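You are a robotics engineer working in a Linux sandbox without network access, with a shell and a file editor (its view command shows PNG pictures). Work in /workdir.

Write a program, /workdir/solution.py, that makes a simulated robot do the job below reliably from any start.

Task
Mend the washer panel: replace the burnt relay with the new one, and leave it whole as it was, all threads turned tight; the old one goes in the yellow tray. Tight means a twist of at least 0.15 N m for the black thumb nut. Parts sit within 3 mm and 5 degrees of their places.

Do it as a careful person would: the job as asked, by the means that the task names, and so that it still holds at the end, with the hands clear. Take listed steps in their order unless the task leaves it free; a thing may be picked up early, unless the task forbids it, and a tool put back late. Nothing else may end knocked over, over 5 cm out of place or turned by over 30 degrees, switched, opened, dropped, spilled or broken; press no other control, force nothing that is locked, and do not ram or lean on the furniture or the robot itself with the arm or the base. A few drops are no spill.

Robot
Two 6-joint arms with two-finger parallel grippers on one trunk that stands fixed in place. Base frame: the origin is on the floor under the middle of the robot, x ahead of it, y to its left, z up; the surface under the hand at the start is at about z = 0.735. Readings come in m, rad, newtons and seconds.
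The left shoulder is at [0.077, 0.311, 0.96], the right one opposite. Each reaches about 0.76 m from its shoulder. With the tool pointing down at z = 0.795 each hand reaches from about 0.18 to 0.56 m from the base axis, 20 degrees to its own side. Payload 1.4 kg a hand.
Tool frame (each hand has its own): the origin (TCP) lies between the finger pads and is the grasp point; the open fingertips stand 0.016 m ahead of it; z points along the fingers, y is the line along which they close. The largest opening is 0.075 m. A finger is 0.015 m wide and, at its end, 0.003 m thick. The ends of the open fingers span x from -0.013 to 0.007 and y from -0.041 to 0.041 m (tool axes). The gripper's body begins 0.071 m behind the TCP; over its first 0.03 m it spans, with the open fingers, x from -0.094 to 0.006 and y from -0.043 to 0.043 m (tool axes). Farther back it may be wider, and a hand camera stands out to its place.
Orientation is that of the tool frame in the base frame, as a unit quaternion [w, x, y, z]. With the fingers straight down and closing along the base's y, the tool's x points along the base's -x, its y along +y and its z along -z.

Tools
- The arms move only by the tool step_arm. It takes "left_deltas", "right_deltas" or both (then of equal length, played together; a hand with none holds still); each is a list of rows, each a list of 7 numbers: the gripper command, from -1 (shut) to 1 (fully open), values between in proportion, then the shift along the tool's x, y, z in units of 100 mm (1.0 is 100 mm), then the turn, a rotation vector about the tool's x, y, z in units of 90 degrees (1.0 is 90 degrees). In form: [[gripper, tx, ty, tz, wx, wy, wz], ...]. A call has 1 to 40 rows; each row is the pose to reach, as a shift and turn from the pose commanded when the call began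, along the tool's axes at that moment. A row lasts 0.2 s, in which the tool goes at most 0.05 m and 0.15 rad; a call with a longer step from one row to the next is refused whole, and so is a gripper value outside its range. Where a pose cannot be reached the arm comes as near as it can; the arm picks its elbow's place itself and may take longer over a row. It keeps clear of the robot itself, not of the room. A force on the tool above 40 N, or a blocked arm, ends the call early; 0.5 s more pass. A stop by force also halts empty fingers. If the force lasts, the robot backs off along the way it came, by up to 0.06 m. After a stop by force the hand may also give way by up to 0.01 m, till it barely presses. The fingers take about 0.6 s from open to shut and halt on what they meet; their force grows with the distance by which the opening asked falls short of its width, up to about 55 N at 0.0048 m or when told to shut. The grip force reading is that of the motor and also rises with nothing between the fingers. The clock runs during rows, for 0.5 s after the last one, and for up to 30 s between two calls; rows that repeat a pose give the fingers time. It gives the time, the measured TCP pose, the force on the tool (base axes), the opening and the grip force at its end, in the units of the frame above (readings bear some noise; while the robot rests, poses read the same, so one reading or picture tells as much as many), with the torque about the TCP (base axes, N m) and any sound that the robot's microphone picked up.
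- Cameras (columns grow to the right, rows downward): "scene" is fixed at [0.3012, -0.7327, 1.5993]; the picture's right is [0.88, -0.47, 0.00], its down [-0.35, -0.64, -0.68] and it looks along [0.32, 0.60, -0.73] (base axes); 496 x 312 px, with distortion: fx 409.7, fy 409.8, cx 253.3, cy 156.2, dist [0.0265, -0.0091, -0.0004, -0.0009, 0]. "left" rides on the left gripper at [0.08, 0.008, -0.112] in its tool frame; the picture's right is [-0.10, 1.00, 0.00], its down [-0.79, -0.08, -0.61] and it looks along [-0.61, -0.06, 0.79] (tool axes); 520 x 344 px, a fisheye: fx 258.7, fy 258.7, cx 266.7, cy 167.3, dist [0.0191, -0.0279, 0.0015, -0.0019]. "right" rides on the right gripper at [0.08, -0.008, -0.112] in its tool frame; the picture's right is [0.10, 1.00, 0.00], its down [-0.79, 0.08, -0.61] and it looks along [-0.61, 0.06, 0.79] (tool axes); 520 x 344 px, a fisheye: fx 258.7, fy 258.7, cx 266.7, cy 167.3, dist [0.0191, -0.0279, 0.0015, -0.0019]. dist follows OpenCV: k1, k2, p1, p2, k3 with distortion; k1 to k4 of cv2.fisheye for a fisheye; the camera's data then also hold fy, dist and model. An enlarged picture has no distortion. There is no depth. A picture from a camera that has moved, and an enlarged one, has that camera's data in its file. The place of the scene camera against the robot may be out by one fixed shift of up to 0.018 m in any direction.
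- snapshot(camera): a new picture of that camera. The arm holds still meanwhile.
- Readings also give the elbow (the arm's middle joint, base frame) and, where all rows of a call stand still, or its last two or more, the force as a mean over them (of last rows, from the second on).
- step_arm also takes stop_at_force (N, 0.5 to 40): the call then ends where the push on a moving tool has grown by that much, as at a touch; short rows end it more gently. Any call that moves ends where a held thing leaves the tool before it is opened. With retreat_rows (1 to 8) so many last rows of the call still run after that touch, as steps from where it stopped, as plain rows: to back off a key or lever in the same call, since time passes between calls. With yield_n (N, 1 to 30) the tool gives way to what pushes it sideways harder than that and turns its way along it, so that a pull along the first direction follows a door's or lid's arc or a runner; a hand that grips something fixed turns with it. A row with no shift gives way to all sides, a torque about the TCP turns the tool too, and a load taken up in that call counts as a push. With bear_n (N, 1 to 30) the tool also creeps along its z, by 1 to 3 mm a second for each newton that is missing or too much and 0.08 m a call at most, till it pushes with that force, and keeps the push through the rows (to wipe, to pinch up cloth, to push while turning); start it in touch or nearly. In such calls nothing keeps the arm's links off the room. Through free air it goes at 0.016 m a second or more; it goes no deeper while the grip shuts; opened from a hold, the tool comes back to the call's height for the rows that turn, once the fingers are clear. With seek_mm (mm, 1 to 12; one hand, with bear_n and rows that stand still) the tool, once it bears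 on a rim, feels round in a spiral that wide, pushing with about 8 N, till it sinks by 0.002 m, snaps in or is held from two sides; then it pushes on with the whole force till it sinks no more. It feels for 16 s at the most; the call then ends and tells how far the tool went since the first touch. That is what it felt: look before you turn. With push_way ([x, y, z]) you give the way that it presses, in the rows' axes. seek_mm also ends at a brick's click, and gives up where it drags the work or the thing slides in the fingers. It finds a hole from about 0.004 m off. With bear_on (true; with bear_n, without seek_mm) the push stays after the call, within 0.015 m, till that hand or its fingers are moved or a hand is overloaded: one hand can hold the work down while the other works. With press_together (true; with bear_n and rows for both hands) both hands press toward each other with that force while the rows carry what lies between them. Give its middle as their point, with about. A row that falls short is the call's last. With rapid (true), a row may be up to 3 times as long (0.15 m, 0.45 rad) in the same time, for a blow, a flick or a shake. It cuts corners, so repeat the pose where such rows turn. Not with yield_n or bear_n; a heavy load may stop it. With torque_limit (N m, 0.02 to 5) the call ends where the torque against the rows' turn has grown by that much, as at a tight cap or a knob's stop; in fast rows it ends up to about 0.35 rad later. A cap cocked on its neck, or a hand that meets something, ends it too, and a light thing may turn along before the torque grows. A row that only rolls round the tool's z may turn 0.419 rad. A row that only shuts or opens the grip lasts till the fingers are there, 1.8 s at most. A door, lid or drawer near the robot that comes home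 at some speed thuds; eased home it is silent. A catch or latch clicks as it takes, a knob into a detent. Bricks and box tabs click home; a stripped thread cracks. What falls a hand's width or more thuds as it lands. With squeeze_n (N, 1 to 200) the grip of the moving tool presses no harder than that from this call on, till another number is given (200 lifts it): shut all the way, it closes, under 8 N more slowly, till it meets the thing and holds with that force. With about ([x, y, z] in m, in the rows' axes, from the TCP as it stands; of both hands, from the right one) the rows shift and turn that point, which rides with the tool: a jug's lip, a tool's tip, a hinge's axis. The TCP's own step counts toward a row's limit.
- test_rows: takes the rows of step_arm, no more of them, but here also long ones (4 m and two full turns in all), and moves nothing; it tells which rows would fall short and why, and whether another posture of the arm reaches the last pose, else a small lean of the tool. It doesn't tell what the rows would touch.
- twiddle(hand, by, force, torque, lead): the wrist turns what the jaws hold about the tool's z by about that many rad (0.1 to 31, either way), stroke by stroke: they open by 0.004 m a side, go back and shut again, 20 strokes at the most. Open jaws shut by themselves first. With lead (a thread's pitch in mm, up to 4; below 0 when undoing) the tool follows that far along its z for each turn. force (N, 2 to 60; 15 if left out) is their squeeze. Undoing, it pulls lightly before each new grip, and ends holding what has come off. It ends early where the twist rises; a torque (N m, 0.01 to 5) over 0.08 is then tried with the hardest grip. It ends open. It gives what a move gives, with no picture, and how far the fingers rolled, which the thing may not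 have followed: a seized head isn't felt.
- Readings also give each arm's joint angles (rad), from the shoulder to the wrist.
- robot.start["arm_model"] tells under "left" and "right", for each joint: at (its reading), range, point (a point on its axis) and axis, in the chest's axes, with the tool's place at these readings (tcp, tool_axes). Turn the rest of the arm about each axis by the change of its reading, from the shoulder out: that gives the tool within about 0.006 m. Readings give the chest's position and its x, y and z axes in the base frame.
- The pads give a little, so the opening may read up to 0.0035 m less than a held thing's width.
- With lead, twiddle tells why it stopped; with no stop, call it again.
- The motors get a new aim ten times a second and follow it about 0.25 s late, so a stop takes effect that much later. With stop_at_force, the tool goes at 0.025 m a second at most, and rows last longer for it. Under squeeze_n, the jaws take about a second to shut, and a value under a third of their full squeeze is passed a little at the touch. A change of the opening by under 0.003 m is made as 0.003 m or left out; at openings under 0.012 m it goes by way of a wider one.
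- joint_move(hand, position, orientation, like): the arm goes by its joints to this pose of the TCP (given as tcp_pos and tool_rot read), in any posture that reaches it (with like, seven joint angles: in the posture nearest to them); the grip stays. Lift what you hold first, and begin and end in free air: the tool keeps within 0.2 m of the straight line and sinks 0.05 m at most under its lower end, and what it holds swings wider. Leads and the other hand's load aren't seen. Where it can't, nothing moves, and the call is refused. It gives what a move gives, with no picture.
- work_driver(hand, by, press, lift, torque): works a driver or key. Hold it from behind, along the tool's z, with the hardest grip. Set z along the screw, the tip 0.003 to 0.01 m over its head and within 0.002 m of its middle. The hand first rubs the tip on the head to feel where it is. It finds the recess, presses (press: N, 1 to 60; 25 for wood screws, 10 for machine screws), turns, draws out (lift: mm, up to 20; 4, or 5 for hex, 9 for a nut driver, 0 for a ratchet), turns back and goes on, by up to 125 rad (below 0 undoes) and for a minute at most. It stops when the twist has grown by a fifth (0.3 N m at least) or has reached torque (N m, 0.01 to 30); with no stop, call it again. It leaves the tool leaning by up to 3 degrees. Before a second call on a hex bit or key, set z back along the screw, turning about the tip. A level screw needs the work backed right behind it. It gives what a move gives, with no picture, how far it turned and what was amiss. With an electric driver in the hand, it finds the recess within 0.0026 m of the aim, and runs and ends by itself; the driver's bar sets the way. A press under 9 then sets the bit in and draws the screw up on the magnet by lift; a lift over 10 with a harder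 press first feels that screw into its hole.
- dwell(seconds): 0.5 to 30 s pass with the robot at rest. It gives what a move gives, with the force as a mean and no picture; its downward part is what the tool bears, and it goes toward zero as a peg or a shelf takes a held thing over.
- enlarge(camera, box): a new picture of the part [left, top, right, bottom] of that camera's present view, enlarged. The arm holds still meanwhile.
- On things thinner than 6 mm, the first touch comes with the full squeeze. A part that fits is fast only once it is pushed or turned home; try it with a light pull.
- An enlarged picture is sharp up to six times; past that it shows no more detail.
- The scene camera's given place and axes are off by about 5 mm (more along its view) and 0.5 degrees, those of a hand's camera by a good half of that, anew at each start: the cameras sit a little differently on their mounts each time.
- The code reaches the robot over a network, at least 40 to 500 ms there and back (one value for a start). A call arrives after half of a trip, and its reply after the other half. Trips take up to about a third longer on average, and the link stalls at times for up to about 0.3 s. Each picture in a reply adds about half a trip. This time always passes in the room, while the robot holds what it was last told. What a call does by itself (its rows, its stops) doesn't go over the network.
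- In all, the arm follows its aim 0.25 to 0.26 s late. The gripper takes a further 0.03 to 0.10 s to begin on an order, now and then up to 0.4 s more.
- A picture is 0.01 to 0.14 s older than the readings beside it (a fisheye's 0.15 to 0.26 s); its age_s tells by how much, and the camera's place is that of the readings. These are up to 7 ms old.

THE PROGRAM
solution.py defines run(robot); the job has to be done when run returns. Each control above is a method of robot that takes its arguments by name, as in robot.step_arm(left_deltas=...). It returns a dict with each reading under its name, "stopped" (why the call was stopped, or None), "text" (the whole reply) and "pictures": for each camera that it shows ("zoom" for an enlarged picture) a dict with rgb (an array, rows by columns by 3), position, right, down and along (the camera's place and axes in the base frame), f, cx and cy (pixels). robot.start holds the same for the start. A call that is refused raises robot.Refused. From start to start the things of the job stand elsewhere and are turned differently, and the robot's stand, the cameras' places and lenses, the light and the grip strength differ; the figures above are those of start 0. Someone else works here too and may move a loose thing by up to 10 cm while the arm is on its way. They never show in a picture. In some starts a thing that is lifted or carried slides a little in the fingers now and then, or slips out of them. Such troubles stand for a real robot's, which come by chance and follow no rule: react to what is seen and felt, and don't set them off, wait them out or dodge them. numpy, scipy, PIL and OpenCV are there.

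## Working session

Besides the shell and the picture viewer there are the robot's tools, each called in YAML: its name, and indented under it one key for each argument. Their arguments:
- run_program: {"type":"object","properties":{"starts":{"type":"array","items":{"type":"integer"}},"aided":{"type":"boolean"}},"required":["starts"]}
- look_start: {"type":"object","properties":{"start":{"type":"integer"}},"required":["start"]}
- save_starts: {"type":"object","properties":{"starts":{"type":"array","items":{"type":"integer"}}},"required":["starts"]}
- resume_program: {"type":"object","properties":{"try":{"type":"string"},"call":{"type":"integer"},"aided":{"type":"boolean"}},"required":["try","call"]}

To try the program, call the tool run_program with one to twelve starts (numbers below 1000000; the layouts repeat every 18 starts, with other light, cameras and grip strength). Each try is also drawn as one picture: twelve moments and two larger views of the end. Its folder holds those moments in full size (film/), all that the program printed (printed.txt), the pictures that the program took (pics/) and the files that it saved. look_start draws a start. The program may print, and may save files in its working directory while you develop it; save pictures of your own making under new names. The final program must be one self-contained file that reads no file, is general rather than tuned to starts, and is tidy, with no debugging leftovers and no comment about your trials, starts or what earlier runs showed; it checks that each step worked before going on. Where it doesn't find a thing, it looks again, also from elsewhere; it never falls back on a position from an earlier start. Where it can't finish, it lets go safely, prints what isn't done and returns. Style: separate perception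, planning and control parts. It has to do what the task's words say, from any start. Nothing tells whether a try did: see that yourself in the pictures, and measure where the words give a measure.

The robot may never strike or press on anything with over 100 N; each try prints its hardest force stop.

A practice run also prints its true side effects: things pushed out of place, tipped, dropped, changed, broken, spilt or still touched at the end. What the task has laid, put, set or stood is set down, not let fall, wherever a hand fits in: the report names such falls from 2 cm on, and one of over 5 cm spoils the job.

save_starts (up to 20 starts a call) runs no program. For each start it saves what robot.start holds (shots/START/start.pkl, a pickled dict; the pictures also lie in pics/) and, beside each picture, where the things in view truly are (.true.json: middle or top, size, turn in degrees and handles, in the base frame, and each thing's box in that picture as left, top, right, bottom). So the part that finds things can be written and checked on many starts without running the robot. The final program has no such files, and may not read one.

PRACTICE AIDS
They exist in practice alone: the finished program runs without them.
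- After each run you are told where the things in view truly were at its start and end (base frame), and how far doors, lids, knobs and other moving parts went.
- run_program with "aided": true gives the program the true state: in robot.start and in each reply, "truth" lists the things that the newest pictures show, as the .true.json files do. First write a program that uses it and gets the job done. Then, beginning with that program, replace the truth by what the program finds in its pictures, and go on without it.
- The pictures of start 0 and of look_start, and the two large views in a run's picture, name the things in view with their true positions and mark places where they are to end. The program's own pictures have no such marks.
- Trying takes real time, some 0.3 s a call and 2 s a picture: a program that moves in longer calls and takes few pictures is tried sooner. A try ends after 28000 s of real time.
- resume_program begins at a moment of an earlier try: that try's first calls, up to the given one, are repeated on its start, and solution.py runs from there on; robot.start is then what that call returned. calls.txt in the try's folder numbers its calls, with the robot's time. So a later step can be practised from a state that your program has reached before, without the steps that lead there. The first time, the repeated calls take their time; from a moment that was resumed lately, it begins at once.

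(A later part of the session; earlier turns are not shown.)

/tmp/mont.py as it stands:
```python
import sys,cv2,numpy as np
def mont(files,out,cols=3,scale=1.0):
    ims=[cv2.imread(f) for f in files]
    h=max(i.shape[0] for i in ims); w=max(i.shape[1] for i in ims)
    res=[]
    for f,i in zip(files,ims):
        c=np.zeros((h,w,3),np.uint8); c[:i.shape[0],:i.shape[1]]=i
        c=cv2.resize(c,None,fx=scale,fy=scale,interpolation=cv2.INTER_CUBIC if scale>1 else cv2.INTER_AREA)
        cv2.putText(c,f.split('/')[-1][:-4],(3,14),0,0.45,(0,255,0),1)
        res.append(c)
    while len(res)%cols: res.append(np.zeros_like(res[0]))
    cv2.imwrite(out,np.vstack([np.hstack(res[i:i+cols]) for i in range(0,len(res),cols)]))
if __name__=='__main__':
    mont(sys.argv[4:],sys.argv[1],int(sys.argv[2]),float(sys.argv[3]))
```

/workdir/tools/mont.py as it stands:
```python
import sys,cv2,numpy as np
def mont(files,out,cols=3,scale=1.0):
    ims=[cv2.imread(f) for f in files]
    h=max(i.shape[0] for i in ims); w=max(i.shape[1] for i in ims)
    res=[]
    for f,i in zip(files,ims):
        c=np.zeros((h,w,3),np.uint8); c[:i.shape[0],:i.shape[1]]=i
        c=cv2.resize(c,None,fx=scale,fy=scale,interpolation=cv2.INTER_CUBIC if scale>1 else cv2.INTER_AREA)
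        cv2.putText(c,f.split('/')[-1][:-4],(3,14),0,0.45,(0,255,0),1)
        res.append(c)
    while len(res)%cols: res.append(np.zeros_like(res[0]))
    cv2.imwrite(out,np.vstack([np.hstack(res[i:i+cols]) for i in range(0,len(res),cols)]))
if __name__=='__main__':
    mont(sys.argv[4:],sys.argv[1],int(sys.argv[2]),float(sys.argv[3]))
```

View /tmp/m.png

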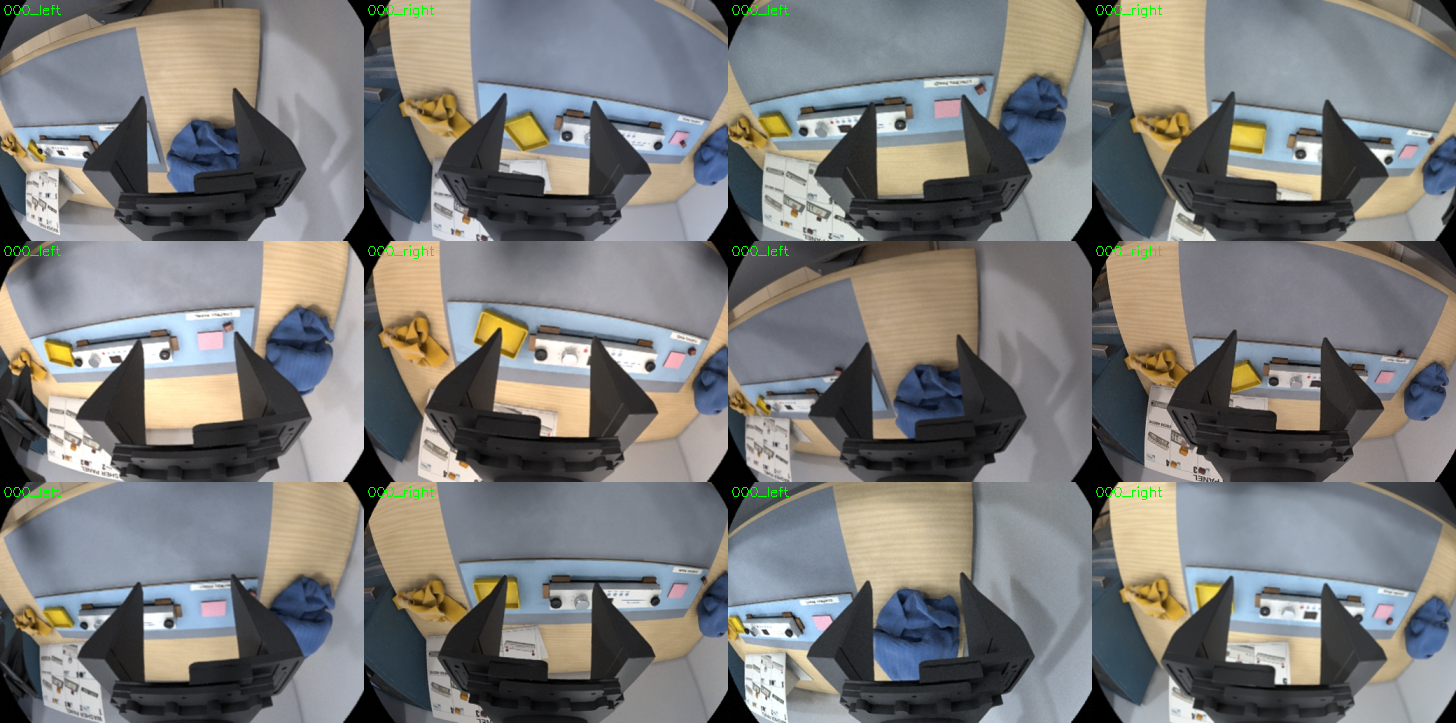

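```bash
cd /workdir; cat runs/019_start9/solution.py; cut -c1-170 runs/019_start9/printed.txt | sed -n 1,30p; sed -n 1,22p runs/016_start9/solution.py
```

```text
import sys;sys.path.insert(0,'/workdir/dev')
from core import *
def run(robot):
  spy,arms,sc=restore(robot,'/workdir/runs/018_start9/ck_n17.pkl')
  try:
    a=arms['right'];b=arms['left'];base=a.calibration.base;t=time.time()
    def lift_nut(a,N,P,nut):
        ra=radial(a,N);T0=aimed(N,ra,15*DEG,ra)
        a.glide(T0);a.trim(T0,TIP,0.001);a.set_width(0,40,1);print('grip',a.opening,mm(carry(a.tool,TIP)))
        a.glide(shifted(T0,[0,0,0.03]));nut.pose=None;sc.look(a);print(tr(spy.log[-1]['r'],'black thumb nut',base))
        a.picture(carry(a.mount,TIP),45)
        T=aimed([*P,N[2]-0.051],ra,15*DEG,ra)
        a.glide(shifted(T,[0,0,0.08]),0.02);a.glide(shifted(T,[0,0,0.02]),0.02);put_down(a,T);a.set_width(0.045,rows=1);print('miss',mm(gap(T,a.tool)))
        a.glide(shifted(T,[0,0,0.02]));a.picture(carry(a.mount,TIP),75);print(tr(spy.log[-1]['r'],'black thumb nut',base))
        a.glide(shifted(T,[0,0,0.1]),0.02)
    lift_nut(a,np.array([0,-0.122,0.058]),[-0.13,-0.17],sc.nuts[1])
    N=np.array([0,0.122,0.052]);ra=radial(b,N);T0=aimed(N,ra,15*DEG,ra);S=75
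    b.swing(b.joints_for(shifted(about(T0,N,-S*DEG),[0,0,0.04])));b.set_width(0.04,40,1);sc.look(b)
    b.glide(about(T0,N,-S*DEG));b.trim(about(T0,N,-S*DEG),TIP,0.001)
    ilc=np.zeros(6)
    for k in range(16):
        n=[9,12,15][min(2,k//5)];n=[14,11,9,8][k//4]
        z=min(6,k*S/180)*MM
        path=[b.q]
        for s in np.r_[0,eased(n)]: path.append(b.joints_for(about(T0,N,(2*s-1)*S*DEG,z),path[-1]))
        path=path[1:]
        go=b.lead(path[1:],path[0]);back=b.lead(path[-2::-1],path[-1])+np.linspace(0,1,n)[:,None]*ilc
        b.play([b.command,*go,go[-1],go[-1],*back],[0]*(n+2)+[0.04]*(n+1),rapid=True)
        ilc+=0.5*(path[0]-b.q)
        print(k,n,mm(carry(b.tool,TIP)),mm(ilc).round(),tr(b.reply,'black thumb nut',base)[0],tr(b.reply,'white fascia',base),b.reply['time_s'],round(time.time()-t))
    N[2]=0.058;lift_nut(b,N,[-0.13,0.14],sc.nuts[0])
    b.swing(b.joints_for(aimed([-0.08,0.2,0.15],0,15*DEG,0)));sc.look(b)
    T=aimed([0,0,.028],90*DEG,15*DEG,90*DEG)
    a.set_width(0.075,rows=1);a.swing(a.joints_for(shifted(T,[0,0,0.07])));sc.look(a);a.glide(shifted(T,[0,0,0.025]));sc.look(a)
    for p in([0,-.122,.045],[0,-.066,.045]): a.picture(carry(a.mount@inverse(a.tool),p),30)
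    a.glide(T);a.trim(T,TIP,0.0007);a.set_width(0,40,1);print('grip',a.opening)
    checkpoint(spy,'fascia',sc)
    sc.fascia.pose=None
    for h in(0.01,0.02,0.05):
        a.glide(shifted(T,[0,0,h]),0.004);print(h,mm(gap(a.tool,T)),tr(a.reply,'white fascia',base),tr(a.reply,'control panel housing',base))
        b.picture(carry(b.mount@inverse(b.tool),[0,0.05,0.04]),100);a.picture(carry(a.mount,TIP),150)
    checkpoint(spy,'lifted',sc)
  finally: save(spy)
grip 0.0232 [   0.2 -121.9   58. ]
   look right n=651 share=0.83 surprise [-0.5 -0.1  0.4  1.2  0.4 -3.4] [0.07 0.12 0.27 1.7  1.41 0.93]
[([0.0, 122.0, 52.0], -90.0, 0), ([0.0, -122.0, 85.0], 97.0, 0)]
miss [  3.7   0.9   1.1   5.8 -15.8  -1.3]
[([0.0, 122.0, 52.0], -90.0, 0), ([-132.0, -173.0, 7.0], 97.0, 0)]
   look left n=563 share=0.81 surprise [ 0.7  0.3  0.2  9.  -1.8 -3.9] [0.08 0.16 0.16 1.85 1.17 0.66]
0 14 [ -0.9 123.2  49.9] [ -0.  -0.  -3.   4.  -4. -11.] ([0.0, 122.0, 52.0], 57.0, 0) [([1.0, 0.0, 33.0], -90.0, 0)] 490.1 53
1 14 [  0.2 122.2  52. ] [ -0.  -2.  -1.   4.  -5. -16.] ([0.0, 122.0, 53.0], -154.0, 0) [([0.0, 0.0, 33.0], -90.0, 0)] 497.9 62
2 14 [ -0.  121.9  53. ] [ -0.  -2.  -0.   2.  -5. -13.] ([0.0, 122.0, 53.0], -5.0, 0) [([0.0, 0.0, 33.0], -90.0, 0)] 505.9 70
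3 14 [ -0.7 122.2  52.8] [  0.  -1.  -3.   5.  -5. -17.] ([0.0, 122.0, 54.0], 146.0, 0) [([0.0, 0.0, 33.0], -90.0, 0)] 513.7 79
4 11 [  1.2 121.6  54.2] [ -1.  -1.  -3.   8.  -6. -24.] ([0.0, 122.0, 54.0], -66.0, 0) [([0.0, 0.0, 33.0], -90.0, 0)] 520.1 86
5 11 [ -0.1 122.2  53.8] [  0.  -0.  -4.   9.  -6. -27.] ([0.0, 122.0, 54.0], 81.0, 0) [([0.0, 0.0, 33.0], -90.0, 0)] 526.7 92
6 11 [  0.5 121.2  54.1] [ -0.  -2.  -2.   9.  -5. -29.] ([0.0, 122.0, 55.0], -130.0, 0) [([0.0, 0.0, 33.0], -90.0, 0)] 533.1 99
7 11 [ -0.7 122.2  54.3] [ -0.  -1.  -4.  11.  -5. -29.] ([0.0, 122.0, 55.0], 19.0, 0) [([0.0, 0.0, 33.0], -90.0, 0)] 539.7 106
8 9 [ -0.5 122.4  55.3] [ -0.   0.  -7.  14.  -6. -36.] ([0.0, 122.0, 56.0], 168.0, 0) [([0.0, 0.0, 33.0], -90.0, 0)] 545.9 112
9 9 [ -0.1 122.3  56.2] [ -0.   0.  -7.  12.  -6. -32.] ([0.0, 122.0, 56.0], -45.0, 0) [([0.0, 0.0, 33.0], -90.0, 0)] 552.1 119
10 9 [  0.8 122.6  56.2] [  1.   1.  -7.  14.  -8. -39.] ([0.0, 122.0, 56.0], 103.0, 0) [([0.0, 0.0, 33.0], -90.0, 0)] 558.2 126
11 9 [  1.2 121.2  56.7] [  1.  -2.  -4.  13.  -7. -42.] ([0.0, 122.0, 57.0], -108.0, 0) [([0.0, 0.0, 33.0], -90.0, 0)] 564.6 133
12 8 [  0.4 122.2  57.1] [  1.  -1.  -3.  14.  -8. -47.] ([0.0, 122.0, 57.0], 41.0, 0) [([0.0, 0.0, 33.0], -90.0, 0)] 571.4 141
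13 8 [  0.3 122.2  57.4] [  1.  -1.  -4.  16.  -9. -51.] ([0.0, 122.0, 58.0], -171.0, 0) [([0.0, 0.0, 33.0], -90.0, 0)] 578.2 149
14 8 [  0.  122.   58.7] [  1.   1.  -5.  16.  -8. -52.] ([-1.0, 122.0, 58.0], -25.0, 0) [([0.0, 0.0, 33.0], -90.0, 0)] 585.0 157
15 8 [ -0.8 122.8  58.2] [  2.  -0.  -4.  11.  -8. -40.] ([0.0, 122.0, 58.0], 124.0, 0) [([0.0, 0.0, 33.0], -90.0, 0)] 591.9 164
grip 0.0238 [  1.9 121.8  57.4]
   look left n=658 share=0.78 surprise [ 0.8 -0.  -0.5 -8.9  9.7 -5.3] [0.07 0.11 0.24 1.54 1.33 0.79]
[([-4.0, 124.0, 85.0], 122.0, 1), ([-132.0, -173.0, 7.0], 97.0, 0)]
miss [ 2.1 -2.1  1.1 -8.6 -8.4 -2. ]
[([-135.0, 142.0, 7.0], 122.0, 0), ([-132.0, -173.0, 7.0], 97.0, 0)]
   look left n=655 share=0.84 surprise [-1.2  0.   0.8 -4.6  5.3  4.5] [0.27 0.51 0.3  2.61 1.58 1.44]
   look right n=664 share=0.86 surprise [ 0.9 -1.8 -1.6  0.1 30.3 -5.3] [0.1  0.2  0.18 2.67 0.98 1.12]
   look right n=613 share=0.90 surprise [-0.8 -0.4 -0.3 -2.5 -1.6 -1. ] [0.06 0.09 0.1  2.95 1.37 0.91]
import sys;sys.path.insert(0,'/workdir/dev')
from core import *
def run(robot):
  spy,arms,sc=restore(robot,'/workdir/runs/009_start9/ck_knob.pkl')
  try:
    a=arms['right'];b=arms['left']
    a.glide(shifted(a.tool,[0,0,0.03]))
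    K=np.array([0,-0.066,0.051]);T=aimed(K,0,15*DEG,radial(a,K)+60*DEG)
    a.glide(shifted(T,[0,0,0.022]));sc.look(a);a.glide(T);a.trim(T,TIP,0.0005);sc.look(a);a.trim(T,TIP,0.0005)
    S=np.array([0.008,0.005,0.045]);ra=radial(b,S);T=aimed(S,30*DEG,12*DEG,ra-10*DEG)
    print('apart',apart(a.calibration.balls(a.q,0.05),b.calibration.balls(b.joints_for(T),0)))
    b.set_width(0)
    b.swing(b.joints_for(shifted(T,[0,0.04,0.06])));sc.look(b)
    b.glide(shifted(T,[0,0,0.012]));sc.look(b)
    b.glide(shifted(T,[0,0,0.003]));print('miss',gap(T,b.tool)*1000)
    d=np.array([.15*np.cos(ra),.15*np.sin(ra),-1])
    q0=b.q.copy();b.play([q0+b.bearing(q0,-UP*6,TIP)]*3);q0=b.q.copy()
    b.play([q0+b.bearing(q0,d*F,TIP) for F in np.arange(8,35,2)]);print(b.force,mm(gap(b.chain.forward(b.command)[0],b.chain.forward(b.q)[0])))
    a.set_width(0,50,rows=5);print('open',a.opening,a.reply['right_finger_force'],a.force)
    q0=a.q.copy();t0=a.tool;t1=b.tool
    for F in(4,8,12,14,16,18,20,22,24,26,28,30,32):
        cmd=q0+a.bearing(q0,np.array([0,0,F]),np.array([0,0,.01]))
```

```bash
cd /workdir; ls runs/019_start9/pics/*.png | tail -14; python3 tools/mont.py /tmp/m.png 4 0.75 $(ls runs/019_start9/pics/*zoom.png | tail -12)
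```

```text
runs/019_start9/pics/298_zoom.png
runs/019_start9/pics/299_zoom.png
runs/019_start9/pics/302_zoom.png
runs/019_start9/pics/303_zoom.png
runs/019_start9/pics/305_zoom.png
runs/019_start9/pics/306_zoom.png
runs/019_start9/pics/307_zoom.png
runs/019_start9/pics/309_zoom.png
runs/019_start9/pics/318_zoom.png
runs/019_start9/pics/319_zoom.png
runs/019_start9/pics/321_zoom.png
runs/019_start9/pics/322_zoom.png
runs/019_start9/pics/324_zoom.png
runs/019_start9/pics/325_zoom.png
```

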